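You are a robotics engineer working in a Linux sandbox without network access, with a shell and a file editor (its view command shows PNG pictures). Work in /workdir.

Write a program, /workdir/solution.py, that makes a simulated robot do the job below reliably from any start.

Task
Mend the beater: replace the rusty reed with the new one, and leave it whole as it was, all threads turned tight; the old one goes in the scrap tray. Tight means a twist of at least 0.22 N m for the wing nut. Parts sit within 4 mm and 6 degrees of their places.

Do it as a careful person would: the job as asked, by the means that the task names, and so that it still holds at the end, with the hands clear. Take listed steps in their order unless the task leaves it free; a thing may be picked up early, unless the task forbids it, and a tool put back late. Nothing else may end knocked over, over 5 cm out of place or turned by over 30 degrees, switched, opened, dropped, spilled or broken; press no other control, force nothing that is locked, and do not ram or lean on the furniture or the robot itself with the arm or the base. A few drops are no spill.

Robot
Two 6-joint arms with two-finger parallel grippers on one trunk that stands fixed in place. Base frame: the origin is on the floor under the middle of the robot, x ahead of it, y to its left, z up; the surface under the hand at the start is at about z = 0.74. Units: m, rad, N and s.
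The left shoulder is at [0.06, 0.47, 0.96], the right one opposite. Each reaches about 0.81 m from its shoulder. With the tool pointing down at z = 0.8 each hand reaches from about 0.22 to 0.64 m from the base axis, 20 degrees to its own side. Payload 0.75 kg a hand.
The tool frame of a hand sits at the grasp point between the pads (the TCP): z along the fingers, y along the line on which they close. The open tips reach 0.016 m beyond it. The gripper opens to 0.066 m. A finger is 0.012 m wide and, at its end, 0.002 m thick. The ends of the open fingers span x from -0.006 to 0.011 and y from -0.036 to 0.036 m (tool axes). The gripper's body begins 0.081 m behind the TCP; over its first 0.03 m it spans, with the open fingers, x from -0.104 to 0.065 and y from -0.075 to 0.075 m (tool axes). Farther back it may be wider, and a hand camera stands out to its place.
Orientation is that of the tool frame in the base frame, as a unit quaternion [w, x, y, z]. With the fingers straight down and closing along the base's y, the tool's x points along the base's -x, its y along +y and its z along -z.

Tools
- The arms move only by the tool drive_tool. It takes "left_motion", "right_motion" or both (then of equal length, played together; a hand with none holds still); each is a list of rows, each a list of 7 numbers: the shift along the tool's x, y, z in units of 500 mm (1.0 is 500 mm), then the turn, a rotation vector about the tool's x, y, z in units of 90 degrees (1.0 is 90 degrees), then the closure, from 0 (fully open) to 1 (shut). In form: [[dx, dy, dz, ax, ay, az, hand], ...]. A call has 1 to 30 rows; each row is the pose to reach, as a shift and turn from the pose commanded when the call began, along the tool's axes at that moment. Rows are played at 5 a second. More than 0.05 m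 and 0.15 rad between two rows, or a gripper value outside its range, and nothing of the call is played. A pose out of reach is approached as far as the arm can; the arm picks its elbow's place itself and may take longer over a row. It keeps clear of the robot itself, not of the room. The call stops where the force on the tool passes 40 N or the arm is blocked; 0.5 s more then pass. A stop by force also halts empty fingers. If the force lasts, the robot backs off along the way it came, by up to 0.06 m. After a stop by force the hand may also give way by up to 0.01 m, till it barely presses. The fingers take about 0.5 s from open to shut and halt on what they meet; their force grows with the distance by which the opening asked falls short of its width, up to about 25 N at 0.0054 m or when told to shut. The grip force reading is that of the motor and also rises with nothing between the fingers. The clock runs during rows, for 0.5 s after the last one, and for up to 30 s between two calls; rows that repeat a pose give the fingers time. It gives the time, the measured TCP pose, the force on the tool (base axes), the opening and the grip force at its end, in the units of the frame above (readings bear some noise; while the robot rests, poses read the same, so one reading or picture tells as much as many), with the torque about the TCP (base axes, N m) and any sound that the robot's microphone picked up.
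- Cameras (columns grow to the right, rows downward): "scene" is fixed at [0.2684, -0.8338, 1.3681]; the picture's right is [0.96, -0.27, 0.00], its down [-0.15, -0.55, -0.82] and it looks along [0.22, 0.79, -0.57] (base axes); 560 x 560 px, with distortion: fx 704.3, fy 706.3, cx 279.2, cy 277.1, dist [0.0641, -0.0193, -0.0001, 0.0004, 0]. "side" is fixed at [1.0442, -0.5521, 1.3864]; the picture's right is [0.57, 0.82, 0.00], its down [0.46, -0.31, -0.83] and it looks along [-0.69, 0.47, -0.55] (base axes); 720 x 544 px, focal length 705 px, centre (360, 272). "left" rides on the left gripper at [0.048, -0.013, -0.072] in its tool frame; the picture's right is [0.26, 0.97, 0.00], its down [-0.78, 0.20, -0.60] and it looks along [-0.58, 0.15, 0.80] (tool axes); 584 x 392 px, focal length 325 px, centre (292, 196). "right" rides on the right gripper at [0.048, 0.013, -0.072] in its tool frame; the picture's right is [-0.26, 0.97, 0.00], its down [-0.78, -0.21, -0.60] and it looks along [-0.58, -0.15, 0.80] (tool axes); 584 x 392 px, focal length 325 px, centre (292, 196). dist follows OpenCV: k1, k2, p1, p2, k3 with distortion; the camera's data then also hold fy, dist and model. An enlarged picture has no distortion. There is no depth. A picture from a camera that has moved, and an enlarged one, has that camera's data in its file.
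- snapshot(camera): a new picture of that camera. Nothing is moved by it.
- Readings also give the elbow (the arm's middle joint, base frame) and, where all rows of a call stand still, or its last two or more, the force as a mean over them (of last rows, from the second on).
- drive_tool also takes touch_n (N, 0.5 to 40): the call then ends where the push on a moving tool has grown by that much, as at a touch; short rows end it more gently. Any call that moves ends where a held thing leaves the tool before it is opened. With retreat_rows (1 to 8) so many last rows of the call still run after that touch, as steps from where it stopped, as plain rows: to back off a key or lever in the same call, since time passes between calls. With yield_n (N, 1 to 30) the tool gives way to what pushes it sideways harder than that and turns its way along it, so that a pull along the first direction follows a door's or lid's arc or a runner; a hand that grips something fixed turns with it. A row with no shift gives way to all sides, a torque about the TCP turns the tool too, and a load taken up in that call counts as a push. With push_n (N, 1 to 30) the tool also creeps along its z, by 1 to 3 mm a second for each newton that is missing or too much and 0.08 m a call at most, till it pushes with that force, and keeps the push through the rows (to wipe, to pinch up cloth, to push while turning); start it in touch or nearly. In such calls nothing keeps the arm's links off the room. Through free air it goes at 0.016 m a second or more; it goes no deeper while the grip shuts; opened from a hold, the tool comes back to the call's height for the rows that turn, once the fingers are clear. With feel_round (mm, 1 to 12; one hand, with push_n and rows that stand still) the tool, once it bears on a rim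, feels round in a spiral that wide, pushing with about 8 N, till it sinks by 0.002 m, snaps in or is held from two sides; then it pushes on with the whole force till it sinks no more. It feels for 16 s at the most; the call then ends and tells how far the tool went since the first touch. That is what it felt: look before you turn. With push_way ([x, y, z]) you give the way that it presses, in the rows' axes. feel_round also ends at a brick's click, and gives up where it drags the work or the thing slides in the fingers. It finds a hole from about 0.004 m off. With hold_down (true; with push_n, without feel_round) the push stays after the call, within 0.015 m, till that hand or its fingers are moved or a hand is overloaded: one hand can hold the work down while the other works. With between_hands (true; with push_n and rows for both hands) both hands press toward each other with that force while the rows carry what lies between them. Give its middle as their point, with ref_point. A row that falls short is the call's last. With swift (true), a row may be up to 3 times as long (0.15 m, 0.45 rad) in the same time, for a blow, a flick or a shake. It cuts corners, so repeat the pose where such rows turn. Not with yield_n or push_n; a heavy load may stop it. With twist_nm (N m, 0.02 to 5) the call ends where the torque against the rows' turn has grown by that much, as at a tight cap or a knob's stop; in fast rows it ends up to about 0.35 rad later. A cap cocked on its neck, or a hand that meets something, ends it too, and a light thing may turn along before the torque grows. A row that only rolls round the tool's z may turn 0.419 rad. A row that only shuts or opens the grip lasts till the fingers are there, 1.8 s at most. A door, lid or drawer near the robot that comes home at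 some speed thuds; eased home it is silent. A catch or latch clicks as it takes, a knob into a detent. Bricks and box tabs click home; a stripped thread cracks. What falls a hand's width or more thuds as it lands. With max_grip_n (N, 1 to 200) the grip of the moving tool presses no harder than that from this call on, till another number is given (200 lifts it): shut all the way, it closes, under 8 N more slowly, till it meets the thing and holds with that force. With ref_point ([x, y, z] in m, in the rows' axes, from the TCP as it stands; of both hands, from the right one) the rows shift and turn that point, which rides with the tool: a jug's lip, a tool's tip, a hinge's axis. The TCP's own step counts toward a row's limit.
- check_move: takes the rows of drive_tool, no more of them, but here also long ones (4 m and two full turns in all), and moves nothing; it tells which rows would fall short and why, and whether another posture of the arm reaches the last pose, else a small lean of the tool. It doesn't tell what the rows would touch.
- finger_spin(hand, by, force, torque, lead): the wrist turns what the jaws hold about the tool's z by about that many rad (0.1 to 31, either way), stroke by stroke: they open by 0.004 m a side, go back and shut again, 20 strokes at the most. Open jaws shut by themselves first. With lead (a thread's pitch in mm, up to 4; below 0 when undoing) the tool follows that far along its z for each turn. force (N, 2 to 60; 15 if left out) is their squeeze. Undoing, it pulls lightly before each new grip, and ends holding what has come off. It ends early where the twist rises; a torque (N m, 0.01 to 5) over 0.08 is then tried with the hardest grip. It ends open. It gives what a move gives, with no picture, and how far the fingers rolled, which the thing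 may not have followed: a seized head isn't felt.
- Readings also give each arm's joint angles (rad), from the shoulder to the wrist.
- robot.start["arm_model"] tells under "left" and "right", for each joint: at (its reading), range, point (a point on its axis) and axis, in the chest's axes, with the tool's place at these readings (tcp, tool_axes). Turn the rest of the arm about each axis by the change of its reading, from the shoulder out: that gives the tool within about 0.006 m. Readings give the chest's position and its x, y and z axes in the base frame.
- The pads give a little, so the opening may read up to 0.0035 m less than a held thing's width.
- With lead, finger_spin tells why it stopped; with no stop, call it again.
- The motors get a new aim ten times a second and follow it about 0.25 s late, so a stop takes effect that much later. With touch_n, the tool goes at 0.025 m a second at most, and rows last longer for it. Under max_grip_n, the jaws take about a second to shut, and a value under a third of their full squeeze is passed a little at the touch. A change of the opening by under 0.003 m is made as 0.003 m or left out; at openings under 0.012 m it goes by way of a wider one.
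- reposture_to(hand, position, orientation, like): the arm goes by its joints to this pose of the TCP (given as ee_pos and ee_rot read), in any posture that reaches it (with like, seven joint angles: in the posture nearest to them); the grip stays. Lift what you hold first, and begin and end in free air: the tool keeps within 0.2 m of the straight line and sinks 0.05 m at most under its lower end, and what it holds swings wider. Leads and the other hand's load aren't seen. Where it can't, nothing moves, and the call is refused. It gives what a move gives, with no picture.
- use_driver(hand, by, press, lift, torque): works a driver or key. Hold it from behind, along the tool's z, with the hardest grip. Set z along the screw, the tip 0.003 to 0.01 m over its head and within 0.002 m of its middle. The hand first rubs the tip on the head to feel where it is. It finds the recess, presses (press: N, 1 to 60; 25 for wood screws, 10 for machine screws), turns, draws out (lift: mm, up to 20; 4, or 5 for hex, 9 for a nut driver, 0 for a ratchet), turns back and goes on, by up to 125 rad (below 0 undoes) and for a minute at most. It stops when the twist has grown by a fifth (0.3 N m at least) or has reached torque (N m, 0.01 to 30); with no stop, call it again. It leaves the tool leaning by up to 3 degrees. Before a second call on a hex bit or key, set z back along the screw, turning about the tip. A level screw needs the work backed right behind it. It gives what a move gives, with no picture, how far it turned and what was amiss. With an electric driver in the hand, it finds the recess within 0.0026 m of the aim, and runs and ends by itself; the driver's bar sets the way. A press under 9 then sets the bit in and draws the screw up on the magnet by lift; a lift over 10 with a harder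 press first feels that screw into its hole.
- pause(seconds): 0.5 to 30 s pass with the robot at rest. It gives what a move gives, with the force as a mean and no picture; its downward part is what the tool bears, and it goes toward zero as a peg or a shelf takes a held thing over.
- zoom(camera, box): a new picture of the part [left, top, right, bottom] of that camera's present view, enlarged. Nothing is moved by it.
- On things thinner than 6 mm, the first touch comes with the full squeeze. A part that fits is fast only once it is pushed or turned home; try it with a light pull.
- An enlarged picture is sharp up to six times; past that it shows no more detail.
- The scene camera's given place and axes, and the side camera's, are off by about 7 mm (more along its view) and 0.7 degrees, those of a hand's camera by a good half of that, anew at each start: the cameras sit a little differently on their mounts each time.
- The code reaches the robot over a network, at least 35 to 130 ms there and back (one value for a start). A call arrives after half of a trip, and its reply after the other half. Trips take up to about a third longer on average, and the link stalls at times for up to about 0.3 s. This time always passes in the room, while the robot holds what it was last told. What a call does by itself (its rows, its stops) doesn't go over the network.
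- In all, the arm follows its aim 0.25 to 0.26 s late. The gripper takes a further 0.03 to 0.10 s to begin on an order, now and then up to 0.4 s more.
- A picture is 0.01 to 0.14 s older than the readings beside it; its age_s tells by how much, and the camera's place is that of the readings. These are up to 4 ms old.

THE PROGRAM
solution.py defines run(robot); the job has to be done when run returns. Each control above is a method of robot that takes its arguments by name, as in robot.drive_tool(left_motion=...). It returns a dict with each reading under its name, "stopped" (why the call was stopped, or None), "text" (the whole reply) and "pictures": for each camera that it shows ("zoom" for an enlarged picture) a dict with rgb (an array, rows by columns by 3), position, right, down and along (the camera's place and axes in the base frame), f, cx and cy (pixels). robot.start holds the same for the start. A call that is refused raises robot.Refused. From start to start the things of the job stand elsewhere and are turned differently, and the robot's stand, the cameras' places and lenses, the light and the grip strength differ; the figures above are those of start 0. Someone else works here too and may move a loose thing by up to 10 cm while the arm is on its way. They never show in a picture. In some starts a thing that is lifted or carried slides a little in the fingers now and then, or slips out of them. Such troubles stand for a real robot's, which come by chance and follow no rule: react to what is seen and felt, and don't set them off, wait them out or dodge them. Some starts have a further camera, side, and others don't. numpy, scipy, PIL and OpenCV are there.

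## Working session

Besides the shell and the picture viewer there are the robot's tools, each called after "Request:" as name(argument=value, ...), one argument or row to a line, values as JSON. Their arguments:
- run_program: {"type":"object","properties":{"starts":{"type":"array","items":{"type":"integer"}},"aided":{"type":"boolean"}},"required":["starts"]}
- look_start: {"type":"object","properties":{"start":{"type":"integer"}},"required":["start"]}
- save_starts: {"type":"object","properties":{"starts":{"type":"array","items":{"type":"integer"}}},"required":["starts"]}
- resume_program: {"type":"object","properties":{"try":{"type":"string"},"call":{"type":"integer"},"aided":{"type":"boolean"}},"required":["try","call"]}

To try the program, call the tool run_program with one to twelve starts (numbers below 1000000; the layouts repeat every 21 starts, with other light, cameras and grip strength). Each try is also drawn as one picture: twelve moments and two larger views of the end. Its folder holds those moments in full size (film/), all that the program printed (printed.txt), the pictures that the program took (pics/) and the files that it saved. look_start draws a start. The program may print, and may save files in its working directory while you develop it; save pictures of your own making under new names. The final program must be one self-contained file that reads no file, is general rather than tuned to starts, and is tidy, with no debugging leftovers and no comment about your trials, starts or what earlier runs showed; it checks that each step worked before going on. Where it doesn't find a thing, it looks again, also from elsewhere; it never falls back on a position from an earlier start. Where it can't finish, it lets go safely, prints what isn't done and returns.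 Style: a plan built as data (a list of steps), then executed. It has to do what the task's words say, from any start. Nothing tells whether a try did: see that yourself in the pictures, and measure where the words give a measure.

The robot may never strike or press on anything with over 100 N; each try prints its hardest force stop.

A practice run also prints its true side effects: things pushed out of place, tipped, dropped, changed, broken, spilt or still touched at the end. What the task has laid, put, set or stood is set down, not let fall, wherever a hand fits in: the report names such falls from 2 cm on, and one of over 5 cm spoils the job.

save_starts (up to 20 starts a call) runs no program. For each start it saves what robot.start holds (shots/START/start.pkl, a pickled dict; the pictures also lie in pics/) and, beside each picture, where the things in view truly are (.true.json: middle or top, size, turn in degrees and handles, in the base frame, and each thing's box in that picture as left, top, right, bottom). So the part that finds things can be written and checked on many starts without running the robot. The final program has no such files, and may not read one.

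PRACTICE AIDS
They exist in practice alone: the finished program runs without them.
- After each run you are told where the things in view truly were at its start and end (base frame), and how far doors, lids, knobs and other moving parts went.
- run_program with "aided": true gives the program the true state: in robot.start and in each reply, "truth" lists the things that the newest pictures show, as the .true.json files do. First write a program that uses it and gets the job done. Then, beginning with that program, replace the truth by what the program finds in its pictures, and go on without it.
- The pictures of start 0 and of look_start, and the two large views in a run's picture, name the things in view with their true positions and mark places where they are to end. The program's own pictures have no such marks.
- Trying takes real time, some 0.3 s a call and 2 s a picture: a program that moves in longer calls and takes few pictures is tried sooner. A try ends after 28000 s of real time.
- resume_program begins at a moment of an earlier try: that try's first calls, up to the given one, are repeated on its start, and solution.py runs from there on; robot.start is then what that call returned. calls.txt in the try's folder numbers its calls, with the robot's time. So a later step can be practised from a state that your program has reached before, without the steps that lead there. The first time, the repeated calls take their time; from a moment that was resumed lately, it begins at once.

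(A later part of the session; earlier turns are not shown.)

```bash
cd /workdir; cat src/a_geom.py src/b_shapes.py src/c_belief.py
```

```text
import collections
import contextlib
import functools
import itertools

import cv2
import numpy as np
from scipy.linalg import block_diag
from scipy.spatial import ConvexHull
from scipy.spatial.transform import Rotation

MM = 1e-3
DEG = np.pi / 180
X, Y, Z = np.eye(3)


class Trouble(Exception):
    """A step did not work."""


# ---------------------------------------------------------------- poses

def turn(vector):
    return cv2.Rodrigues(np.array(vector, float))[0]


def turn_of(matrix):
    return Rotation.from_matrix(matrix[:3, :3]).as_rotvec()


def pose(place=(0, 0, 0), axes=None):
    result = np.eye(4)
    result[:3, 3] = place
    if axes is not None:
        result[:3, :3] = axes
    return result


def turned(vector):
    return pose(axes=turn(vector))


def flat(x, y, z, yaw):
    return pose((x, y, z), turn(Z * yaw))


def inv(p):
    return pose(-p[:3, :3].T @ p[:3, 3], p[:3, :3].T)


def at(p, points):
    return np.asarray(points, float) @ p[:3, :3].T + p[:3, 3]


def nudged(p, step):
    """The pose shifted by step[:3] and turned about its own origin by step[3:] (outer axes)."""
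    return pose(p[:3, 3] + step[:3], turn(step[3:]) @ p[:3, :3])


def gap(a, b):
    """The step that takes pose a to pose b."""
    return np.r_[b[:3, 3] - a[:3, 3], turn_of(b[:3, :3] @ a[:3, :3].T)]


def raised(p, height):
    return pose(Z * height) @ p


def yaw_of(p):
    return np.arctan2(-p[0, 1], p[1, 1])


def tilt_of(p):
    return np.arccos(np.clip(p[2, 2], -1, 1))


def levelled(p, length):
    """The pose of something long, with its lower end brought up to its higher one."""
    along = p[:3, 1]
    return nudged(p, np.r_[Z * abs(along[2]) * length / 2, np.cross(along, unit(along * (1, 1, 0)))])


def norm(v):
    return float(np.linalg.norm(v))


def unit(v):
    return v / np.maximum(np.linalg.norm(v, axis=-1, keepdims=True), 1e-12)


def doubts(across=0.0, up=0.0, tilt=0.0, yaw=0.0):
    """Standard deviations of a pose, from mm and degrees."""
    return np.array([across * MM, across * MM, up * MM, tilt * DEG, tilt * DEG, yaw * DEG])


# ---------------------------------------------------------------- shapes

class Part:
    """A convex piece: its planes, dots along its edges and, if it has a colour to be known by, those edges."""

    def __init__(self, corners, colour=None, rounding=0.0):
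        self.corners = np.asarray(corners, float) * MM
        self.colour, self.rounding = colour, rounding * MM
        hull = ConvexHull(self.corners)
        self.planes = np.unique(hull.equations.round(6), axis=0)
        edges = []
        for i, others in enumerate(hull.neighbors):
            for j in others:
                n1, n2 = hull.equations[i, :3], hull.equations[j, :3]
                if i < j and n1 @ n2 < 0.999:
                    a, b = set(hull.simplices[i]) & set(hull.simplices[j])
                    edges.append([self.corners[a], self.corners[b], n1, n2])
        self.edges = np.reshape(edges if colour else [], (-1, 4, 3))
        dots = np.concatenate([np.linspace(a, b, min(int(norm(b - a) / 0.018), 20) + 2) for a, b, _, _ in edges])
        self.dots = dots[np.unique((dots / 0.004).round(), axis=0, return_index=True)[1]]


class Solids:
    """Shapes at their poses, gathered to measure the room round them."""

    def __init__(self, solids):
        parts = [(part, where, back) for shape, where in solids for back in [inv(where)] for part in shape]
        self.planes = np.concatenate([part.planes @ back for part, _, back in parts])
        self.firsts = np.cumsum([0] + [len(part.planes) for part, _, _ in parts[:-1]])
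        self.dots = np.concatenate([at(where, part.dots) for part, where, _ in parts])
        self.low, self.high = self.dots.min(axis=0) - 0.04, self.dots.max(axis=0) + 0.04

    def distance(self, points):
        heights = self.planes[:, :3] @ points.T + self.planes[:, 3:]
        return np.maximum.reduceat(heights, self.firsts).min(initial=0.04)

    def room(self, other):
        """At least so far apart are the two; below zero they overlap."""
        return min(a.distance(b.dots[np.all((b.dots > a.low) & (b.dots < a.high), axis=1)])
                   for a, b in ((self, other), (other, self)))


def box(xs, ys, zs, colour=None, rounding=0.0):
    """A box from its spans in mm; a single number stands for plus and minus that much."""
    spans = [(-s, s) if np.isscalar(s) else s for s in (xs, ys, zs)]
    return Part(list(itertools.product(*spans)), colour, rounding)


def rod(y, *rings):
    """A round piece of metal, from the radius and the height of each of its rings."""
    angles = np.linspace(0, 2 * np.pi, 20, endpoint=False)
    return Part([(radius * np.cos(a), y + radius * np.sin(a), z) for a in angles for radius, z in rings], "metal")


def bar(low, high, colour):
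    """One of a reed's two long bars, with its chamfers."""
    outline = [(6, low + 2), (6, high - 2), (4, high), (4, low)]
    return Part([(s * x, y, z) for x, z in outline for s in (-1, 1) for y in (-114, 114)], colour)


def reed_shape(colour):
    return [bar(0, 14, colour), bar(76, 90, colour), box(2, 112, (14, 76))]


def wing(side):
    outline = [(6, 3), (11.7, 3), (20, 11.5), (20, 18.1), (17.3, 20.9), (12.1, 20.9), (6, 11.7)]
    return Part([(x, side * y, z) for y, z in outline for x in (-1.9, 1.9)], "metal", 0.4)


def tumbled(roll):
    """The cap's pose on the table when it has rolled about its length by so many degrees."""
    height = 0.012 * abs(np.cos(roll * DEG)) + 0.017 * abs(np.sin(roll * DEG))
    return pose(Z * height, turn(Y * roll * DEG)) @ pose(-0.012 * Z)


def leaflet(foot, ys):
    return Part([(foot + x, y, z) for x, z in ((0, 0), (195, 275), (350, 275), (350, 0)) for y in ys])


def finger(side):
    """A finger in the tool's frame, with the hand shut."""
    def blade(*sections):
        return [(x, side * y, z) for xs, ys, z in sections for x in xs for y in ys]
    tip, middle = ((-1.4, 8.6), (-0.4, 1.1), 15.4), ((-15.2, 16.4), (3.2, 18.9), -25)
    return [Part(blade(tip, middle), "dark"), Part(blade(middle, ((-24, 26), (3, 27), -42), ((-24, 26), (3, 27), -70)))]


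# The things of the job have their origin under their middle, y along their length and z up.
FRAME = [box(45, 150.2, (0, 16.3), "wood", 1.8),
         box(17, 116, (16, 42.5), "wood", 0.6),
         box(17, (116, 142), (16, 111), "wood", 0.8),
         box(17, (-142, -116), (16, 111), "wood", 0.8),
         *(rod(y, (3, 111), (3, 145.3), (2.1, 147)) for y in (129, -129))]
CAP = [box(17, 146, (0, 24), "wood", 0.5)]
NUT = [rod(0, (7.3, 0), (7.3, 11)), wing(1), wing(-1)]
BLOCK = [box(28, 70, (0, 10), "wood", 1), box(18.5, 70, (10, 28), "wood", 0.6)]
TRAY = [box(62.5, 135, (0, 25), "grey", 1)]

PALM = [box(25, 76, (-100, -72)), box(45, 38, (-215, -81)), box((-105, 66), 26, (-150, -81)),
        box((30, 68), 34, (-100, -62))]
LINKS = {1: [box((-35, 85), 45, (0, 335))], 2: [box(35, 40, (-30, 325))]}

# Room that the arms leave alone, from the table's top: the table and the robot's own stand, and,
# from where the beater is found, the leaflets that lean back behind it and the other work beyond the tray.
FURNITURE = [box((100, 1200), 1000, (-100, 0)), box((-250, 175), 620, (0, 97)), box((-250, -70), 70, (0, 800))]
NEIGHBOURS = [leaflet(105, (-400, 175)), leaflet(180, (175, 900)),
              box((-100, 300), (437, 900), (0, 140)), box((-260, 300), (415, 900), (0, 25))]


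# ---------------------------------------------------------------- what is known, and how well

class Belief:
    """One Gaussian over the errors of all poses: arms, cameras and things."""

    def __init__(self):
        self.things, self.cov = [], np.zeros((0, 0))

    def add(self, thing, doubt):
        thing.slot = slice(len(self.cov), len(self.cov) + len(doubt))
        self.cov = block_diag(self.cov, np.diag(np.square(doubt)))
        self.things.append(thing)

    def state(self):
        return [thing.value for thing in self.things], self.cov.copy()

    def restore(self, state, step=None):
        """Go back to an earlier state, and on from it by a step."""
        for thing, value in zip(self.things, state[0]):
            thing.value = value if step is None else thing.stepped(value, step[thing.slot])
        self.cov = state[1].copy()

    def measure(self, rates, change, doubt):
        """Take in that what changes with the errors at these rates has to change by so much."""
        gain = self.cov @ rates.T @ np.linalg.inv(rates @ self.cov @ rates.T + np.diag(np.square(doubt) + 1e-14))
        self.restore((self.state()[0], self.cov - gain @ rates @ self.cov), gain @ change)


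class Thing:
    """A shape at an uncertain pose (its value) on the parent that carries it."""

    def __init__(self, belief, name, shape=(), parent=None, value=np.eye(4), doubt=np.zeros(6)):
        self.belief, self.name, self.shape, self.parent, self.value = belief, name, shape, parent, value
        self.found = True
        belief.add(self, doubt)

    stepped = staticmethod(nudged)

    @property
    def pose(self):
        return self.parent.pose @ self.value if self.parent else self.value

    def own_rates(self):
        axes = self.parent.pose[:3, :3] if self.parent else np.eye(3)
        return np.block([[axes, np.cross(self.pose[:3, 3], axes.T).T], [0 * axes, axes]])

    def rates(self):
        """How it shifts (taken at the base's origin) and turns with each error."""
        rates = self.parent.rates() if self.parent else np.zeros((6, len(self.belief.cov)))
        rates[:, self.slot] = self.own_rates()
        return rates

    def rates_from(self, other):
        """The same as seen from another thing, with the shift taken at its own origin."""
        rates = self.rates() - other.rates()
        rates[:3] -= np.cross(self.pose[:3, 3], rates[3:].T).T
        return rates

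    def spread_from(self, other):
        rates = self.rates_from(other)
        return np.sqrt(np.abs(np.diag(rates @ self.belief.cov @ rates.T)))

    def hang_on(self, parent):
        """From now on it rides with this parent."""
        rates, value = self.rates(), inv(parent.pose) @ self.pose
        self.parent, self.value = parent, value
        change = np.eye(len(self.belief.cov))
        change[self.slot] = np.linalg.solve(self.own_rates(), rates - parent.rates())
        self.belief.cov = change @ self.belief.cov @ change.T

    def loosen(self, doubt, pivot=None, own_axes=False):
        """It may have shifted and turned by so much, about its origin or a point of its parent."""
        root = np.kron(np.eye(2), self.value[:3, :3]) * doubt if own_axes else np.diag(doubt)
        if pivot is not None:
            root[:3] += np.cross(root[3:].T, self.value[:3, 3] - pivot).T
        self.belief.cov[self.slot, self.slot] += root @ root.T

    def place(self, value, doubt, parent=None):
        """Forget where it was: it is now at this pose on its parent."""
        self.parent, self.value = parent or self.parent, value
        self.belief.cov[self.slot] = self.belief.cov[:, self.slot] = 0
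        self.loosen(doubt)

    def pin(self, value, doubt):
        """Take it as measured that it is at this pose on its parent; inf leaves a direction open."""
        known = np.isfinite(doubt)
        self.belief.measure(np.eye(len(self.belief.cov))[self.slot][known], gap(self.value, value)[known], doubt[known])

    def solids(self):
        return [(self.shape, self.pose)] if self.shape and self.found else []

    def rides_on(self, other):
        return self is other or bool(self.parent and self.parent.rides_on(other))
```

```bash
cd /workdir; cat src/d_vision.py
```

```text
# ---------------------------------------------------------------- seeing

def likeness(colour, rgb):
    """From 0 to 1: how well pixel values go with a colour's name."""
    r, g, b = np.moveaxis(np.log(np.asarray(rgb, np.float32) + 6), -1, 0)
    green = np.minimum(g - r, g - b + 0.04)
    measure = {"wood": lambda: np.minimum((r - g) / 0.12, (r - 3.6) / 0.3),
               "blue": lambda: (b - r - 0.2) / 0.3,
               "mat": lambda: green / 0.1,
               "metal": lambda: 1.3 - green / 0.1,
               "grey": lambda: np.minimum(1.3 - green / 0.1, 2 - np.abs(r - b) / 0.2),
               "dark": lambda: (4.5 - np.maximum(np.maximum(r, g), b)) / 0.3}[colour]()
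    return np.clip(measure, 0, 1)


def blocked(eye, points, solids, swell=0.0):
    """Which of the sight lines from the eye to the points pass through one of the solids."""
    hit = np.zeros(len(points), bool)
    for shape, where in solids:
        own_eye, ways = (eye - where[:3, 3]) @ where[:3, :3], (points - eye) @ where[:3, :3]
        for part in shape:
            start = part.planes[:, :3] @ own_eye + part.planes[:, 3] - swell
            rate = ways @ part.planes[:, :3].T
            rate[np.abs(rate) < 1e-9] = 1e-9
            share = -start / rate
            enter = np.where(rate < 0, share, 0).max(axis=1).clip(0)
            leave = np.where(rate > 0, share, 1).min(axis=1).clip(None, 1)
            hit |= enter < leave
    return hit


class View:
    """A picture, free of distortion, and the camera that took it."""

    def __init__(self, picture, camera):
        self.camera = camera
        self.focal = np.array([picture["f"], picture.get("fy", picture["f"])], float)
        self.centre = np.array([picture["cx"], picture["cy"]], float)
        rgb = np.ascontiguousarray(picture["rgb"])
        if np.any(picture.get("dist", 0)):
            lens = np.array([[self.focal[0], 0, self.centre[0]], [0, self.focal[1], self.centre[1]], [0, 0, 1]])
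            rgb = cv2.undistort(rgb, lens, np.asarray(picture["dist"], float))
        self.centre -= 0.5
        self.rgb = rgb.astype(np.float32)
        self.size = np.array(rgb.shape[1::-1])
        self.blurred = {}

    def pixels(self, points, eye=None):
        local = at(inv(self.camera.pose if eye is None else eye), points)
        return local[..., :2] / np.maximum(local[..., 2:], 1e-3) * self.focal + self.centre

    def inside(self, pixels, margin=3):
        return np.all((pixels > margin) & (pixels < self.size - 1 - margin), axis=-1)

    def read(self, pixels, image=None):
        grid = pixels.reshape(len(pixels), -1, 2).astype(np.float32)
        image = self.rgb if image is None else image
        values = cv2.remap(image, grid, None, cv2.INTER_LINEAR, borderMode=cv2.BORDER_CONSTANT)
        return values.reshape(pixels.shape[:-1] + image.shape[2:])

    def tint(self, colour, blur):
        """The blurred likeness of the picture to a colour and to the mat."""
        if (colour, blur) not in self.blurred:
            both = np.dstack([likeness(colour, self.rgb), likeness("mat", self.rgb)])
            self.blurred[colour, blur] = cv2.GaussianBlur(both, (0, 0), blur * 0.6)
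        return self.blurred[colour, blur]

    def hidden(self, points, margin=0.0):
        """Which of the points the robot or a thing hides from the camera."""
        eye = self.camera.pose[:3, 3]
        things = [thing for thing in self.camera.belief.things if thing is not self.camera.parent]
        rough = [solid for thing in things if thing.name in ROBOT_PARTS for solid in thing.solids()]
        fine = [solid for thing in things if thing.name not in ROBOT_PARTS for solid in thing.solids()]
        return blocked(eye, points, rough, margin) | blocked(eye, points, fine, -0.1 * MM)


ROBOT_PARTS, FEWEST_MARKS = ("left", "right", "finger"), 15


class Marks:
    """Points on those edges of a thing that a view should show."""

    def __init__(self, view, thing, spacing=5, anywhere=False):
        self.view, self.thing = view, thing
        where = thing.pose
        eye = at(inv(where), view.camera.pose[:3, 3])
        a, b, n1, n2 = np.moveaxis(np.concatenate([part.edges for part in thing.shape]), 1, 0)
        part = np.concatenate([[i] * len(p.edges) for i, p in enumerate(thing.shape)]).astype(int)
        front1, front2 = (np.sum(unit(eye - a) * n, axis=1) for n in (n1, n2))
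        outline = (front1 > 0) != (front2 > 0)
        crease = (np.minimum(front1, front2) > 0.12) & (np.sum(n1 * n2, axis=1) < 0.5)
        along, out = unit(b - a), unit(n1 + n2)
        side = unit(np.cross(along, eye - a))
        side *= np.sign(np.sum(side * out, axis=1))[:, None]
        inset = np.array([p.rounding for p in thing.shape])[part, None] * (
            np.where(outline[:, None], side, out) - n1 - n2)
        length = np.linalg.norm(unit(a - eye) - unit(b - eye), axis=1) * view.focal[0] * (outline | crease)
        counts = np.diff(np.cumsum(np.minimum(length / spacing, 100)).astype(int), prepend=0)
        edge = np.repeat(np.arange(len(a)), counts)
        share = (np.arange(len(edge)) - (np.cumsum(counts) - counts)[edge] + 0.5) / counts[edge]
        points = (a + inset)[edge] + (b - a)[edge] * share[:, None]
        probes = at(where, points + out[edge] * MM)
        if anywhere:
            keep = ~blocked(view.camera.pose[:3, 3], probes, [(thing.shape, where)], -0.1 * MM)
        else:
            keep = view.inside(view.pixels(probes), 5)
            keep[keep] = ~view.hidden(probes[keep], 0 if thing.name == "finger" else 0.7 * MM)
        self.edge, self.points, self.count = edge[keep], points[keep], int(keep.sum())
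        self.along, self.side, self.outline = along[self.edge], side[self.edge], outline[self.edge]
        self.colours = np.array([p.colour for p in thing.shape])[part[self.edge]]
        self.lengthwise = np.abs(self.along[:, 1]) > 0.9
        eye, beside = view.camera.pose[:3, 3], at(where, self.points + 2.5 * MM * self.side)
        behind = [solid for other in view.camera.belief.things for solid in other.solids()
                  if other.shape[0].colour == thing.shape[0].colour]
        self.stark = self.outline & ~blocked(eye, eye + 3 * (beside - eye), behind)

    def lay(self):
        """Their pixels, with unit steps along the edge and outward across it."""
        steps = np.stack([0 * self.along, self.along, self.side]) * 1e-4
        here, ahead, out = self.view.pixels(at(self.thing.pose, self.points + steps))
        tangent = unit(ahead - here)
        normal = tangent[:, ::-1] * (1, -1)
        return here, tangent, normal * np.sign(np.sum(normal * (out - here), axis=1))[:, None]

    def match(self, reach):
        """Look for each point's edge in the picture, up to so many pixels across it."""
        here, tangent, self.normal = self.lay()
        steps = np.arange(-reach - 4, reach + 4.1, 0.5)
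        grid = (here[:, None, None] + self.normal[:, None, None] * steps[:, None, None]
                + tangent[:, None, None] * np.array([-2, -0.7, 0.7, 2])[:, None])
        profile = self.view.read(np.clip(grid, 0, self.view.size - 1)).mean(axis=2)
        smooth = cv2.GaussianBlur(profile, (5, 1), 1.0)
        slope = np.linalg.norm(smooth[:, 9:-7] - smooth[:, 7:-9], axis=2)
        inner, outer = profile[:, 3:-13], profile[:, 13:-3]
        strength = np.linalg.norm(np.log(inner + 12) - np.log(outer + 12), axis=2)
        worth = np.minimum(slope / 8, 1) * (0.3 + np.tanh(strength / 0.4)) * (1 + slope / 200)
        for colour in set(self.colours):
            mine = self.colours == colour
            anyway = 0.7 if colour == "metal" else 0.05       # metal mirrors what is round it
            worth[mine] *= anyway + (1 - anyway) * likeness(colour, inner[mine])
            rim = mine & self.outline
            if colour in ("wood", "blue"):
                worth[rim] *= 1 - 0.5 * likeness(colour, outer[rim])
            if colour == "grey":
                worth[rim] *= 0.15 + 0.85 * likeness("mat", outer[rim])
        peak = (slope[:, 1:-1] >= slope[:, :-2]) & (slope[:, 1:-1] > slope[:, 2:])
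        worth = worth[:, 1:-1] * peak
        best = np.argmax(worth * np.exp(-0.5 * (steps[9:-9] / (0.8 * reach)) ** 2), axis=1)
        row = np.arange(self.count)
        low, top, high = (slope[row, best + k] for k in range(3))
        offset = steps[9:-9][best] + 0.25 * np.clip((low - high) / np.minimum(low - 2 * top + high, -1e-6), -1, 1)
        self.target = here + self.normal * offset[:, None]
        self.worth = np.clip(worth[row, best] - 0.1, 0, 1)
        self.bare = likeness("mat", profile[:, len(steps) // 2 - 7]) * (self.colours != "metal")

    def misfit(self):
        """Pixels by which the points miss their edges, how that changes with the thing's pose, and their weights."""
        camera, where = self.view.camera.pose, self.thing.pose
        points = at(where, self.points)
        local = at(inv(camera), points)
        miss = np.sum((self.view.pixels(points) - self.target) * self.normal, axis=1)
        across = self.normal * self.view.focal / local[:, 2:]
        rate = np.c_[across, -np.sum(across * local[:, :2], axis=1) / local[:, 2]] @ camera[:3, :3].T
        self.per_mm = self.view.focal[0] / local[:, 2] * MM
        shared = np.bincount(self.edge)[self.edge] * (0.2 ** 2 + (0.15 * self.per_mm) ** 2) / 2
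        weight = self.worth * np.where(self.outline, 1, 0.5) / (0.5 ** 2 + shared)
        return miss, np.c_[rate, np.cross(points - where[:3, 3], rate)], weight

    def votes(self):
        """For each point of the outline, how it speaks for the fit or against it: most where the mat shows instead."""
        miss = self.misfit()[0]
        hit = (np.abs(miss) < np.maximum(1.2, 0.5 * self.per_mm)) & (self.worth > 0.15)
        doubtful = np.where(self.colours == "metal", 0.8, 0.55)
        in_shade = (self.colours == "grey") & (self.points[:, 2] < 0.003)
        against = (doubtful + self.bare) * np.where(in_shade, 0.25, 1)
        return (np.where(hit, 1, -against) * np.where(self.stark, 1, 0.5))[self.outline]


def say_of(marks):
    """Weights for the points of outlines: the few on a long thing's ends count for more than those on its sides."""
    lengthwise = np.concatenate([m.lengthwise[m.outline] for m in marks] + [[]]) > 0
    say = np.where(lengthwise, 1, np.clip(0.7 * lengthwise.sum() / max((~lengthwise).sum(), 1), 1, 4))
    return say * len(say) / max(say.sum(), 1)


class Sighting:
    """The belief as it would be if these things show in the view near where a step of the errors takes them."""

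    def __init__(self, view, things, step, reach):
        belief = view.camera.belief
        before = belief.state()
        self.marks, self.surprise, cov = [], 0.0, before[1]
        for reach in [r for r in (12, 8, 5) if r < reach + 2] + [4, 3, 2.5]:
            belief.restore(before, step)
            self.marks = [marks for marks in (Marks(view, thing) for thing in things) if marks.count]
            for marks in self.marks:
                marks.match(reach)
            for _ in range(3 if self.marks else 0):
                info, pull = np.zeros_like(cov), np.zeros(len(cov))
                for marks in self.marks:
                    miss, rate, weight = marks.misfit()
                    weight *= np.where(marks.stark | (reach < 5), 1, 0.05) / (1 + (miss / (0.3 * reach)) ** 2) ** 2
                    rates = marks.thing.rates_from(view.camera)
                    info += rates.T @ (rate.T * weight @ rate) @ rates
                    pull -= rates.T @ (rate.T @ (miss * weight))
                keep = np.linalg.inv(np.eye(len(cov)) + info @ before[1])
                force = keep @ (info @ step + pull)
                step, cov = before[1] @ force, before[1] @ keep
                self.surprise = float(step @ force)
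                belief.restore(before, step)
        votes = np.concatenate([marks.votes() for marks in self.marks] + [[]]) * say_of(self.marks)
        self.count, self.share = len(votes), votes.clip(0).sum() / max(np.abs(votes).sum(), 1)
        self.score = votes.sum() - 0.5 * self.surprise
        self.step, self.state = step, (belief.state()[0], (cov + cov.T) / 2)
        belief.restore(before)

    def is_good(self, need):
        return self.count >= FEWEST_MARKS and self.share >= need and self.surprise < 45


def in_view(view, things):
    """Whether enough of these things should show in the view."""
    return sum(Marks(view, thing).outline.sum() for thing in things) >= FEWEST_MARKS


def guesses(view, things, keep=6):
    """Steps of the errors to begin a fit from: none, and where that is too unsure, the best by the colours."""
    cov, pivot = view.camera.belief.cov, things[0].pose[:3, 3]
    found = [(np.zeros(len(cov)), 3.0)]
    marks = [m for m in (Marks(view, thing, 4, anywhere=True) for thing in things) if m.outline.any()]
    if not marks:
        return found
    rates = things[0].rates_from(view.camera)
    spread = rates @ cov @ rates.T + 1e-12 * np.eye(6)
    root, chance = np.linalg.cholesky(spread), np.random.default_rng(0)
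    slide = unit(np.linalg.solve(root, np.r_[things[0].pose[:3, 1], 0, 0, 0]))
    points = np.concatenate([at(m.thing.pose, m.points[m.outline]) for m in marks])
    normals = np.concatenate([m.lay()[2][m.outline] for m in marks])
    colours = np.concatenate([m.colours[m.outline] for m in marks])
    odds = say_of(marks) * (0.15 + view.inside(view.pixels(points), -20))
    some = chance.choice(len(points), 100, p=odds / odds.sum())
    points, normals, colours = points[some], normals[some], colours[some]

    def pixels(draws):
        steps = draws @ root.T
        axes = Rotation.from_rotvec(steps[:, 3:]).as_matrix()
        return view.pixels((points - pivot) @ axes.transpose(0, 2, 1) + pivot + steps[:, None, :3])

    def rated(draws, blur):
        here, score = pixels(draws), -0.15 * np.sum(draws ** 2, axis=1)
        for colour in set(colours):
            mine, image = colours == colour, view.tint(colour, blur)
            inner, outer = (view.read(here[:, mine] + s * blur * normals[mine], image) for s in (-1, 1))
            score += np.sum(inner[..., 0] * (1.05 - outer[..., 0] + 0.6 * outer[..., 1]) - 0.5 * inner[..., 1], axis=1)
        return here, score

    draws = chance.normal(size=(40, 6))
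    unsure = np.median(np.linalg.norm(pixels(draws) - pixels(0 * draws[:1]), axis=2))
    found = [(np.zeros(len(cov)), float(np.clip(2.5 * unsure, 3, 8)))]
    if unsure < 2.5:
        return found
    size = np.ptp(view.pixels(points), axis=0).max()
    blur = int(np.clip(min(unsure / 3, size / 6), 2, 12))
    draws = 1.25 * chance.normal(size=(int(np.clip(150 * (unsure / blur) ** 2, 600, 6000)), 6))
    here, score = rated(draws, blur)
    for _ in range(keep):
        best = np.argmax(score)
        score[np.abs(here - here[best]).mean(axis=(1, 2)) < 1.5 * blur] = -np.inf
        draw = draws[best]
        for fine in np.maximum(blur // np.array([1, 1, 2, 2, 3, 12]), 2):
            for near in (chance.normal(size=(200, 6)) * min(1.2 * fine / unsure, 0.6), np.outer(np.linspace(-4, 4, 81), slide)):
                near = draw + np.r_[near, np.zeros((1, 6))]
                draw = near[np.argmax(rated(near, fine)[1])]
        found.append((cov @ rates.T @ np.linalg.solve(spread, root @ draw), 12))
    return found


def sight(view, things):
    """The best sighting of things that belong together; a poor one is tried again, shifted along their length."""
    best = max((Sighting(view, things, step, reach) for step, reach in guesses(view, things)), key=lambda s: s.score)
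    cov, rates = view.camera.belief.cov, things[0].pose[:3, 1] @ things[0].rates_from(view.camera)[:3]
    spread = np.sqrt(rates @ cov @ rates)
    if 0.5 < best.share < 0.9 and spread > 0.8 * MM:
        shifts = np.array([-3, -2, -1, 1, 2, 3]) * min(spread, 2.5 * MM)
        others = [Sighting(view, things, best.step + cov @ rates * shift / spread ** 2, 4) for shift in shifts]
        best = max([best] + others, key=lambda s: s.score)
    return best
```

```bash
cd /workdir; cat src/e_arm.py src/f_bench.py
```

```text
# ---------------------------------------------------------------- the arms

UPPER_ARM, FOREARM, HAND_LENGTH = np.array([0.0595, 0, 0.3]), 0.3, 0.2
JOINT_AXES = np.array([Z, Y, Y, Z, Y, Z])
JOINT_RANGE = np.array([(-1.7, 1.7), (-1.2, 1.17), (0.55, 2.7), (-1.9, 1.9), (0.3, 2.12), (-2.92, 2.92)])
WEIGHTS = {1: ((0.02, 0, 0.2), 8.0), 2: ((0, 0, 0.15), 7.0), 5: ((0.01, 0, 0.09), 6.0)}    # link: where, N
DROOP = np.array([0, 20, 9, 0, 0, 0]) * 1e-3            # rad by which the joints rest beyond their aim,
DRAG = np.array([1.6, 13, 6, 2.8, 2.5, 4]) * 1e-3       # by which they trail it,
JERK = np.array([1.2, 3, 3.5, 2, 2.5, 2.5]) * 1e-3      # and by which a small step of theirs comes out amiss
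RUN_UP = np.array([7, 10, 12, 10, 10, 10]) * 1e-3       # rad that they must move to come to rest alike each time
SLACK = np.array([0.8, 1, 1.2, 2.5, 2, 1.5]) * 1e-3     # rad of the readings' error that change with posture
ROLL = np.eye(6)[5]
WRIST_REACH, FULL_OPENING = 0.59, 0.066
FINGER_TIP = np.array([3.6, 0, 15.4]) * MM
DOWN = turned(Y * np.pi)


def links(q):
    """The frames after each of the six joints, and the tool's, from the shoulder."""
    frames, here = [], np.eye(4)
    for angle, axis, reach in zip(q, JOINT_AXES, (0 * Z, 0 * Z, UPPER_ARM, FOREARM * Z, 0 * Z, 0 * Z)):
        here = here @ pose(reach, turn(axis * angle))
        frames.append(here)
    return np.array(frames + [here @ pose(HAND_LENGTH * Z)])


def joint_rates(frames, point):
    """How a point of the tool shifts, and the tool turns, with each joint."""
    axes = np.einsum("jab,jb->ja", frames[:6, :3, :3], JOINT_AXES)
    return np.r_[np.cross(axes, point - frames[:6, :3, 3]).T, axes.T]


def joints_for(tool):
    """Joint angles for a tool pose seen from the shoulder, elbow up; the arm is straight where it is too far."""
    wrist = tool[:3, 3] - HAND_LENGTH * tool[:3, 2]
    out, upper = np.hypot(*wrist[:2]), norm(UPPER_ARM)
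    bend = np.arccos(np.clip((wrist @ wrist - upper ** 2 - FOREARM ** 2) / (2 * upper * FOREARM), -1, 1))
    kink = np.arctan2(UPPER_ARM[0], UPPER_ARM[2])
    lean = np.arctan2(out, wrist[2]) - np.arctan2(FOREARM * np.sin(bend), upper + FOREARM * np.cos(bend))
    q = [np.arctan2(wrist[1], wrist[0]), lean - kink, bend + kink]
    rest = (turn(Z * q[0]) @ turn(Y * (q[1] + q[2]))).T @ tool[:3, :3]
    return np.r_[q, np.arctan2(rest[1, 2], rest[0, 2]), np.arccos(np.clip(rest[2, 2], -1, 1)),
                 np.arctan2(rest[2, 1], -rest[2, 0])]


def ease_of(q):
    """How far (rad) the joints stay from their limits; below zero they are beyond them."""
    return min((q - JOINT_RANGE[:, 0]).min(), (JOINT_RANGE[:, 1] - q).min())


class Arm(Thing):
    """An arm, as the tool's true pose. Its value: the joint readings' offsets, their slack, and their sag by load."""

    def __init__(self, belief, side, link):
        self.link, self.sign = link, 1 if side == "left" else -1
        self.shoulder = np.array([0.06, 0.47 * self.sign, 0.96])
        foot = Thing(belief, "shoulder", value=pose(self.shoulder), doubt=doubts(1.2, 1.2, 0.15))
        doubt = np.r_[0.024, 0.02, 0.02, 0.06, 0.045, 0.055, SLACK, 0, 0.0012, 0.003, 0.008, 0.008, 0]
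        super().__init__(belief, side, PALM, foot, np.zeros(18), doubt)
        usual, rates = links((0.8 * -self.sign, 0.45, 1.2, 0, 1.45, 0)), np.zeros((3, len(belief.cov)))
        rates[:, self.slot][:, :6] = joint_rates(usual, usual[-1, :3, 3])[:3]
        belief.measure(rates, np.zeros(3), np.full(3, 10 * MM))      # the offsets turn the tool more than they shift it
        self.fingers = [Thing(belief, "finger", finger(s), self) for s in (-1, 1)]
        s = -self.sign
        mount = np.c_[(-0.256 * s, 0.9667, 0), (-0.7757, -0.2054 * s, -0.5967), (-0.5768, -0.1527 * s, 0.8025)]
        mount = pose((0.048, 0.0129 * s, -0.0723), Rotation.from_matrix(mount).as_matrix())
        self.camera = Thing(belief, side + " camera", (), self, mount, doubts(2.4, 2.4, 0.3, 0.3))
        self.camera.loosen(doubts(up=4.5), own_axes=True)
        self.joints = self.aim = self.cached = self.load = self.grasp = self.held_width = None
        self.offset, self.way, self.opening = DROOP.copy(), np.zeros(6), FULL_OPENING

    stepped = staticmethod(np.add)

    def read(self, reply):
        """Take in the readings."""
        q = np.array(reply[self.name + "_joint angles"])[[0, 1, 3, 4, 5, 6]]
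        q *= (-1, 1, 1, -1, 1, -1) if self.name == "left" else 1
        frames = links(q)
        rates = joint_rates(frames, frames[-1, :3, 3])[:3]
        miss = reply[self.name + "_ee_pos"] - self.shoulder - frames[-1, :3, 3]
        q += rates.T @ np.linalg.solve(rates @ rates.T + 0.02 * np.eye(3), miss)
        if self.joints is not None:
            kept = np.exp(-norm((q - self.joints) * (1, 1, 1, 1, 1, 0.1)) / 0.4 - 0.01)
            scale = np.ones(len(self.belief.cov))
            scale[self.slot][6:12] = kept
            self.belief.cov *= np.outer(scale, scale)
            self.value = self.value * scale[self.slot]
            self.loosen(np.r_[np.zeros(6), SLACK * np.sqrt(1 - kept ** 2), np.zeros(6)])
        self.joints, self.cached = q, None
        self.torques = sum(joint_rates(frames, at(frames[i], where))[2] * -weight * (np.arange(6) <= i)
                           for i, (where, weight) in WEIGHTS.items()) - (0, 6, 2.7, 0, 0, 0)
        self.width, self.twist = reply[self.name + "_width"], -frames[-1, :3, 2] @ reply[self.name + "_torque"]
        for s, thing in zip((-1, 1), self.fingers):
            thing.value = pose(Y * s * self.width / 2)

    @property
    def errors(self):
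        return self.value[:6] + self.value[6:12] + self.value[12:] * self.torques

    @property
    def frames(self):
        if self.cached is None or self.cached[0] is not self.value:
            self.cached = self.value, links(self.joints + self.errors)
        return self.parent.pose @ self.cached[1]

    @property
    def pose(self):
        return self.frames[-1]

    def own_rates(self):
        rates = joint_rates(self.frames, np.zeros(3))
        return np.c_[rates, rates, rates * self.torques]

    def solids(self, q=None):
        frames = self.frames if q is None else self.parent.pose @ links(q + self.errors)
        return [(PALM, frames[-1])] + [(shape, frames[i]) for i, shape in LINKS.items()]

    def finger_solids(self, tool, opening):
        return [(thing.shape, tool @ pose(Y * s * opening / 2)) for s, thing in zip((-1, 1), self.fingers)]

    def body(self, q):
        """The arm with its fingers and its load, as they would be at these readings."""
        solids = self.solids(q)
        move = solids[0][1] @ inv(self.pose)
        riders = [thing for thing in self.belief.things if thing is not self and thing.rides_on(self)]
        return solids + [(shape, move @ where) for thing in riders for shape, where in thing.solids()]

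    def solve(self, target):
        """The joint readings at which the tool would truly be at this pose."""
        return joints_for(inv(self.parent.pose) @ target) - self.errors

    def ease(self, target):
        return ease_of(self.solve(target))

    def hoisted(self, target, height):
        """The pose so far above another, drawn in where the arm is too short."""
        target = raised(target, height)
        wrist = at(target, -HAND_LENGTH * Z) - self.shoulder
        excess = max(np.hypot(*wrist[:2]) - np.sqrt(max(WRIST_REACH ** 2 - wrist[2] ** 2, 0.04)), 0)
        return pose(-excess * unit(wrist * (1, 1, 0))) @ target

    def commanded(self, aim=None):
        return pose(self.shoulder) @ links(self.aim if aim is None else aim)[-1]

    def synchronise(self):
        """Make the commanded pose a known one."""
        self.aim, self.offset = self.joints - DROOP, DROOP.copy()
        x, y, z, w = Rotation.from_matrix(self.commanded()[:3, :3]).as_quat()
        self.link.call("reposture_to", hand=self.name, position=self.commanded()[:3, 3].tolist(),
                       orientation=[float(v) for v in (w, x, y, z)])

    def drive(self, aims, openings=None, **options):
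        """Play joint aims, a row each; gives why the robot stopped, if it did."""
        openings = np.broadcast_to(self.opening if openings is None else openings, len(aims))
        for first in range(0, len(aims), 30):
            start, rows, spin = inv(self.commanded()), [], np.zeros(3)
            for aim, opening in zip(aims[first:first + 30], openings[first:]):
                step = start @ self.commanded(aim)
                short = turn_of(step)
                spin = min(short, short - 2 * np.pi * unit(short), key=lambda v: norm(v - spin))
                rows.append(np.r_[step[:3, 3] / 0.5, spin / (np.pi / 2), 1 - opening / FULL_OPENING].tolist())
                last, self.opening = aim, float(opening)
            stopped = self.link.call("drive_tool", **{self.name + "_motion": rows}, **options)["stopped"]
            self.aim = self.joints - self.offset if stopped else last
            if stopped:
                return stopped
        return None

    def follow(self, path, holds=1, free=True, **options):
        """Lead the joints through readings, aiming past each by what its friction keeps back."""
        aims, here, before = [], self.joints, self.aim
        for q in path:
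            moves = np.abs(q - here) > 0.0012
            self.way, here = np.where(moves, np.sign(q - here), self.way), np.where(moves, q, here)
            aim = here - self.offset + DRAG * self.way
            step = gap(self.commanded(before), self.commanded(aim))
            count = int(max(norm(step[:3]) / 0.047, norm(step[3:]) / 0.14)) + 1
            aims += [before + (aim - before) * (i + 1) / count for i in range(count)]
            before = aim
        stopped = self.drive(aims + [before] * holds, **options)
        if free and not stopped:
            self.offset = self.joints - self.aim + DRAG * self.way
        return stopped

    def line(self, *targets, speed=0.1, **options):
        """Take the tool straight through poses (m/s)."""
        path = []
        for start, target in zip((self.pose,) + targets, targets):
            step = gap(start, target)
            count = int(max(norm(step[:3]) / speed, norm(step[3:]) / min(6 * speed, 0.55)) * 5) + 1
            path += [self.solve(nudged(start, step * (i + 1) / count)) for i in range(count)]
        if any(np.abs(b - a).max() > 0.6 or ease_of(b) < -0.15 for a, b in zip([self.joints] + path, path)):
            raise Trouble(f"the {self.name} arm cannot go straight there")
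        return self.follow(path, **options)

    def swing(self, route, speed=0.2):
        """Take the joints straight through these readings."""
        path = []
        for start, end in zip([self.joints] + route, route):
            distance = norm(links(end)[-1, :3, 3] - links(start)[-1, :3, 3])
            count = int(max(distance / speed, np.abs(end - start).max() / 0.6) * 5) + 1
            path += list(np.linspace(start, end, count + 1)[1:])
        self.offset = (self.offset + DROOP) / 2
        return self.follow(path)

    def rolled(self, angle, pace=0.4):
        """Aims that turn the tool about its own axis, by so many rad a row at most."""
        return list(np.linspace(self.aim, self.aim + ROLL * angle, int(abs(angle) / pace) + 2)[1:])

    def grip(self, opening, rows=1, **options):
        return self.drive([self.aim] * rows, opening, **options)

    def misses(self, target, points):
        """By how much points of the tool and its turn miss a pose, and how that changes with each joint."""
        frames = self.frames
        now = at(frames[-1], points)
        rates = [joint_rates(frames, point) for point in now]
        return (np.r_[(at(target, points) - now).ravel(), gap(frames[-1], target)[3:]],
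                np.concatenate([r[:3] for r in rates] + [rates[0][3:]]))

    def settle(self, target, points, across, up, lean, tries):
        """Work the tool's points to within so many mm of their places, by as few joints as will do."""
        allowed = np.r_[np.tile((across, across, up), len(points)) * MM, [lean * DEG] * 3]
        for _ in range(tries):
            miss, rates = self.misses(target, points)
            miss, rates = miss / allowed, rates / allowed[:, None]
            if np.linalg.norm(miss.reshape(-1, 3), axis=1).max() < 1:
                break
            choices = []
            for used in itertools.product((0, 1), repeat=6):
                part = rates * used
                step = np.linalg.solve(part.T @ part + 100 * np.eye(6), part.T @ miss)
                jerk = JERK * np.where(np.sign(step) == self.way, 1, 1.6)
                if any(used) and np.all(np.abs(step[np.flatnonzero(used)]) > 0.0012):
                    choices.append((norm(part @ step - miss) ** 2 + 0.5 * np.sum((part * jerk) ** 2), step))
            stopped = choices and self.follow([self.joints + min(choices, key=lambda c: c[0])[1]])
            if stopped:
                return stopped
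        return None

    def approach(self, target, points, across, up, tries=5):
        """Come down to a pose, the same way again and again, until the tool's points land within so many mm."""
        q = self.solve(target)
        back = self.solve(raised(target, 0.009)) - q
        way = np.where(back > 0, -1, 1)
        back = -way * np.maximum(np.abs(back), RUN_UP)
        aim = q - self.offset + DRAG * way
        for attempt in range(tries):
            ramp = [aim + back * share for share in (0.8, 0.6, 0.45, 0.3, 0.15, 0, 0)]
            stopped = self.drive([aim + back - 2 * DRAG * way] * 2 + ramp)
            if stopped:
                return stopped
            self.way, self.offset = way, self.joints - aim + DRAG * way
            miss = (at(target, points) - at(self.pose, points)) / MM
            if np.hypot(*miss.T[:2]).max() < across * (1 + 0.1 * attempt) and np.abs(miss[:, 2]).max() < up:
                break
            aim = aim + (q - self.joints) * (0.7 if attempt else 1)
        return None


class Link:
    """The robot, with both arms kept up to date from each of its replies."""

    def __init__(self, robot, belief):
        self.robot, self.reply = robot, robot.start
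        self.arms = [Arm(belief, side, self) for side in ("left", "right")]
        for arm in self.arms:
            arm.read(robot.start)

    def call(self, tool, **arguments):
        reply = getattr(self.robot, tool)(**arguments)
        if "left_ee_pos" in reply:
            self.reply = reply
            for arm in self.arms:
                arm.read(reply)
        return reply


# ---------------------------------------------------------------- the bench and how it is watched

TABLE_HEIGHT = 0.74
CAP_SEAT, REED_SEAT, BLOCK_SEAT = pose(Z * 0.111), pose(Z * 0.030), pose(Z * 0.010)
STUD_SPAN, STUD_TOP, THREAD_TOP, NUT_SEAT = 0.129, 0.147, 0.141, 0.135
MOVED, NUDGED = doubts(22, yaw=7), doubts(5, yaw=2)
CELL, MAP_CORNER, MAP_SIZE = 0.005, np.array([0.1, -0.6]), (140, 240)


def corners(things):
    return np.concatenate([at(thing.pose, part.corners) for thing in things for part in thing.shape])


class Mat:
    """A map of where the bare mat has been seen."""

    cells = np.dstack([np.moveaxis(np.indices(MAP_SIZE), 0, 2) * CELL + MAP_CORNER, np.full(MAP_SIZE, TABLE_HEIGHT)])

    def __init__(self):
        self.bare = np.zeros(MAP_SIZE, np.uint8)

    def add(self, view):
        colours = view.read(view.pixels(self.cells), cv2.GaussianBlur(view.rgb, (0, 0), 1.2))
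        green = (likeness("mat", colours) > 0.7) & (colours[..., 1] > 35)
        self.bare |= cv2.morphologyEx(green.astype(np.uint8), cv2.MORPH_OPEN, np.ones((3, 3)))

    def add_under(self, thing):
        own = at(inv(thing.pose), self.cells)[..., :2]
        self.bare |= np.all(np.abs(own) < thing.shape[0].corners[:, :2].max(axis=0) + 0.012, axis=2)

    def margins(self, shape, places):
        """How far inside the mat a shape stays at each of these poses."""
        bare = cv2.morphologyEx(self.bare, cv2.MORPH_CLOSE, np.ones((3, 3)))
        depth = cv2.distanceTransform(np.pad(bare, 1), cv2.DIST_L2, 5)[1:-1, 1:-1] * CELL
        dots, places = np.concatenate([part.dots for part in shape]), np.array(places)
        points = dots @ places[:, :2, :3].transpose(0, 2, 1) + places[:, None, :2, 3]
        cells = np.clip(((points - MAP_CORNER) / CELL).round().astype(int), 0, np.array(MAP_SIZE) - 1)
        return depth[cells[..., 0], cells[..., 1]].min(axis=1)


class Bench:
    """The arms, the cameras and the things of the job."""

    def __init__(self, robot):
        self.belief = belief = Belief()
        self.link, self.mat = Link(robot, belief), Mat()
        self.arms = self.left, self.right = self.link.arms
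        picture = robot.start["pictures"]["scene"]
        axes = Rotation.from_matrix(np.c_[picture["right"], picture["down"], picture["along"]]).as_matrix()
        self.scene = Thing(belief, "scene camera", value=pose(picture["position"], axes), doubt=doubts(5, 5, 0.5, 0.5))
        self.scene.loosen(doubts(up=9), own_axes=True)
        self.lenses = {camera: View(robot.start["pictures"][camera.name.split()[0]], camera)
                       for camera in (self.scene, self.left.camera, self.right.camera)}
        self.table = Thing(belief, "table", value=pose(Z * TABLE_HEIGHT), doubt=doubts(up=1.5))
        self.frame = Thing(belief, "beater", FRAME, self.table)
        self.cap = Thing(belief, "cap", CAP, self.frame, CAP_SEAT, doubts(0.1))
        self.nuts = {name: Thing(belief, name + " nut", NUT, self.frame, pose((0, s * STUD_SPAN, NUT_SEAT)), doubts(yaw=3))
                     for name, s in (("left", 1), ("right", -1))}
        self.old_reed = Thing(belief, "rusty reed", reed_shape("dark"), self.frame, REED_SEAT, doubts(0.3))
        self.block = Thing(belief, "reed block", BLOCK, self.table)
        self.new_reed = Thing(belief, "new reed", reed_shape("blue"), self.block, BLOCK_SEAT, doubts(0.7, 0.3, 0.3, 0.3))
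        self.tray = Thing(belief, "scrap tray", TRAY, self.table)
        for thing in (self.frame, self.block, self.tray):
            self.mark_found(thing, False)

    def mark_found(self, thing, found):
        for other in self.belief.things:
            if other.rides_on(thing):
                other.found = found

    def base_of(self, thing):
        """What stands on the table, or is held, and bears a thing."""
        return thing if thing.parent is self.table or thing.parent in self.arms else self.base_of(thing.parent)

    def group(self, thing):
        """What is looked for to tell where a thing is."""
        if thing is self.frame:
            return [thing] + [self.cap] * (self.cap.parent is thing and self.cap.found)
        if thing is self.block:
            return [self.new_reed] * (self.new_reed.parent is thing) + [thing]
        return [thing]

    def view(self, camera, points=None):
        """A new picture; with points, enlarged round them as far as that shows more."""
        name, lens = camera.name.split()[0], self.lenses[camera]
        if points is not None:
            pixels = np.clip(lens.pixels(points), 0, lens.size)
            scale = lens.focal[0] / np.linalg.norm(points - camera.pose[:3, 3], axis=1).mean()
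            times = min((lens.size / (np.ptp(pixels, axis=0) + 0.03 * scale)).min(), 3000 / scale, 6)
            if times > 1.25:
                half = lens.size / times / 2
                middle = np.clip((pixels.min(axis=0) + pixels.max(axis=0)) / 2, half, lens.size - half)
                window = [int(v) for v in np.r_[middle - half, middle + half].round()]
                return View(self.link.call("zoom", camera=name, box=window)["pictures"]["zoom"], camera)
        return View(self.link.call("snapshot", camera=name)["pictures"][name], camera)

    def see(self, view, things, need=0.72):
        """Take in what the view tells of things that belong together; gives whether they showed."""
        sighting = in_view(view, things) and sight(view, things)
        good = bool(sighting) and sighting.is_good(need)
        if good:
            self.belief.restore(sighting.state)
        return good

    def see_again(self, view, thing, doubt, pivot=None, need=0.72):
        """The same for a thing that may have been moved by about so much; it takes clear signs to believe that."""
        before, things, fits = self.belief.state(), self.group(thing), []
        if not in_view(view, things):
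            return False
        for share in (0, 0.2, 1, 0.25):
            self.belief.restore(before)
            if share == 0.25:                         # once more, from where the widest fit took it
                thing.value = fits[-1][0].state[0][self.belief.things.index(thing)]
            thing.loosen(share * doubt, pivot)
            fits.append((sight(view, things), self.belief.state(), need if share <= 0.2 else max(need, 0.8)))
            if fits[0][0].share > 0.96 and fits[0][0].surprise < 8:
                break
        fits = [(fit, state) for fit, state, least in fits if fit.is_good(least)]
        best = max((fit.score for fit, _ in fits), default=0)
        self.belief.restore(next((state for fit, state in fits if fit.score + 0.1 * fit.count + 3 > best), before))
        return bool(fits) and self.see(view, things, need)

    def lies(self, part, parent, value):
        """The ways in which a part may have come to lie about a pose on its parent, each with its doubt."""
        if part.shape is NUT:
            return [(value @ turned(Z * yaw * DEG), doubts(1.5, 2, 2, 20)) for yaw in (0, 60, 120)]
        if part is not self.cap:
            return [(value, doubts(2, 2, 2, 2))]
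        if parent is self.frame:                      # home, or caught on the studs
            return [(CAP_SEAT, doubts(1, 1, 0.5, 0.5))] + [
                (raised(CAP_SEAT, 0.022) @ turned(X * tilt * DEG), doubts(3, 10, 4, 2)) for tilt in (-6, 0, 6)]
        place = flat(*at(value, 0.012 * Z)[:2], 0, yaw_of(value))
        return [(place @ tumbled(roll), doubts(8, 0.5, 0.3, 3)) for roll in (0, 90)] + [
            (raised(place, 0.006) @ tumbled(roll), doubts(8, 7, 6, 3)) for roll in range(0, 180, 30)]

    def tell_faces(self, view):
        """Tell the cap's grooved underside from its plain top; gives whether the view shows either well enough."""
        cap = self.cap
        facing = unit(at(inv(cap.pose), view.camera.pose[:3, 3]) - 0.012 * Z)[2]
        along, across = np.mgrid[-100:101:5, -14:15] * MM
        points = at(cap.pose, np.dstack([across, along, np.full(along.shape, 0.012 + 0.0125 * np.sign(facing))]))
        shown = view.inside(view.pixels(points)) & ~view.hidden(points.reshape(-1, 3), 0.002).reshape(along.shape)
        rows = points[shown.all(axis=1)]
        if abs(facing) < 0.4 or len(rows) < 12:
            return False
        shade = np.median(np.log(view.read(view.pixels(rows)).sum(axis=2) + 10), axis=0)
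        grooved = min(shade[:4].max(), shade[-4:].max()) - shade[7:-7].min() > 0.15
        if grooved == (facing > 0):
            cap.value = cap.value @ tumbled(180)
        return True

    def hubs(self, view, near, reach):
        """Poses where a view shows something like a nut's top, a ring round a dark hole; the likeliest first."""
        offsets = np.moveaxis(np.mgrid[-reach:reach:MM, -reach:reach:MM], 0, 2)
        points = np.dstack([offsets + near[:2, 3], np.full(offsets.shape[:2], self.table.pose[2, 3] + 0.011)])
        picture = np.log(view.read(view.pixels(points))[..., ::2].sum(axis=2) + 30)
        radius = np.hypot(*np.mgrid[-10:11, -10:11])
        hole, ring, round_it = (cv2.filter2D(picture, -1, zone / zone.sum())
                                for zone in (radius < 2.3, (radius > 4) & (radius < 6.5), (radius > 8) & (radius < 10)))
        score, found = np.minimum(ring - hole, 2 * (ring - round_it) + 0.3), []
        for nut in self.nuts.values():
            score[np.linalg.norm(points - nut.pose[:3, 3], axis=2) < 0.02 * nut.found] = 0
        while len(found) < 5 and score.max() > 0.1:
            found.append(points.reshape(-1, 3)[np.argmax(score)])
            score[np.linalg.norm(points - found[-1], axis=2) < 0.01] = 0
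        return [flat(*point, yaw * DEG) for point in found for yaw in range(0, 180, 30)]

    def search(self, view, thing, near, reach):
        """Look for a thing that stands on the table, outward from a pose."""
        before, small = self.belief.state(), thing.shape is NUT
        if small:
            places, doubt = self.hubs(view, near, reach), doubts(1.5, yaw=12)
        else:
            steps = itertools.product(np.arange(-4, 5) * 0.12, np.arange(-4, 5) * 0.12, np.array([0, 40, -40, 90]) * DEG)
            steps = sorted((s for s in steps if np.hypot(*s[:2]) <= reach), key=lambda s: np.hypot(*s[:2]) + 0.12 * abs(s[2]))
            places, doubt = [pose((x, y, 0)) @ near @ turned(Z * yaw) for x, y, yaw in steps], doubts(44, yaw=14)
        self.mark_found(thing, True)

        def tried(value, spread):
            self.belief.restore(before)
            thing.place(value, spread, self.table)
            if not view.inside(view.pixels(thing.pose[:3, 3]), -40):
                return None
            sighting = sight(view, self.group(thing))
            self.belief.restore(sighting.state)
            sighting.value = thing.value
            outline = sum(Marks(view, part, anywhere=True).outline.sum() for part in self.group(thing))
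            whole = sighting.count > 0.4 * outline and thing.pose[0, 3] > 0.19
            return sighting if whole and sighting.count > (20 if small else 40) and sighting.share > 0.45 else None

        best = None
        for place in places:
            if 0.19 < place[0, 3] < 0.7 and (small or not (best and best.share > 0.87)):
                first = tried(flat(*place[:2, 3], 0, yaw_of(place)), doubt)
                if first:
                    lies = self.lies(thing, self.table, first.value) if thing is self.cap else [(first.value, 0.3 * doubt)]
                    best = max(filter(None, [best, first] + [tried(*lie) for lie in lies]), key=lambda s: s.score)
        found = best is not None and best.share > 0.72
        self.belief.restore(best.state if found else before)
        self.mark_found(thing, found)
        return found
```

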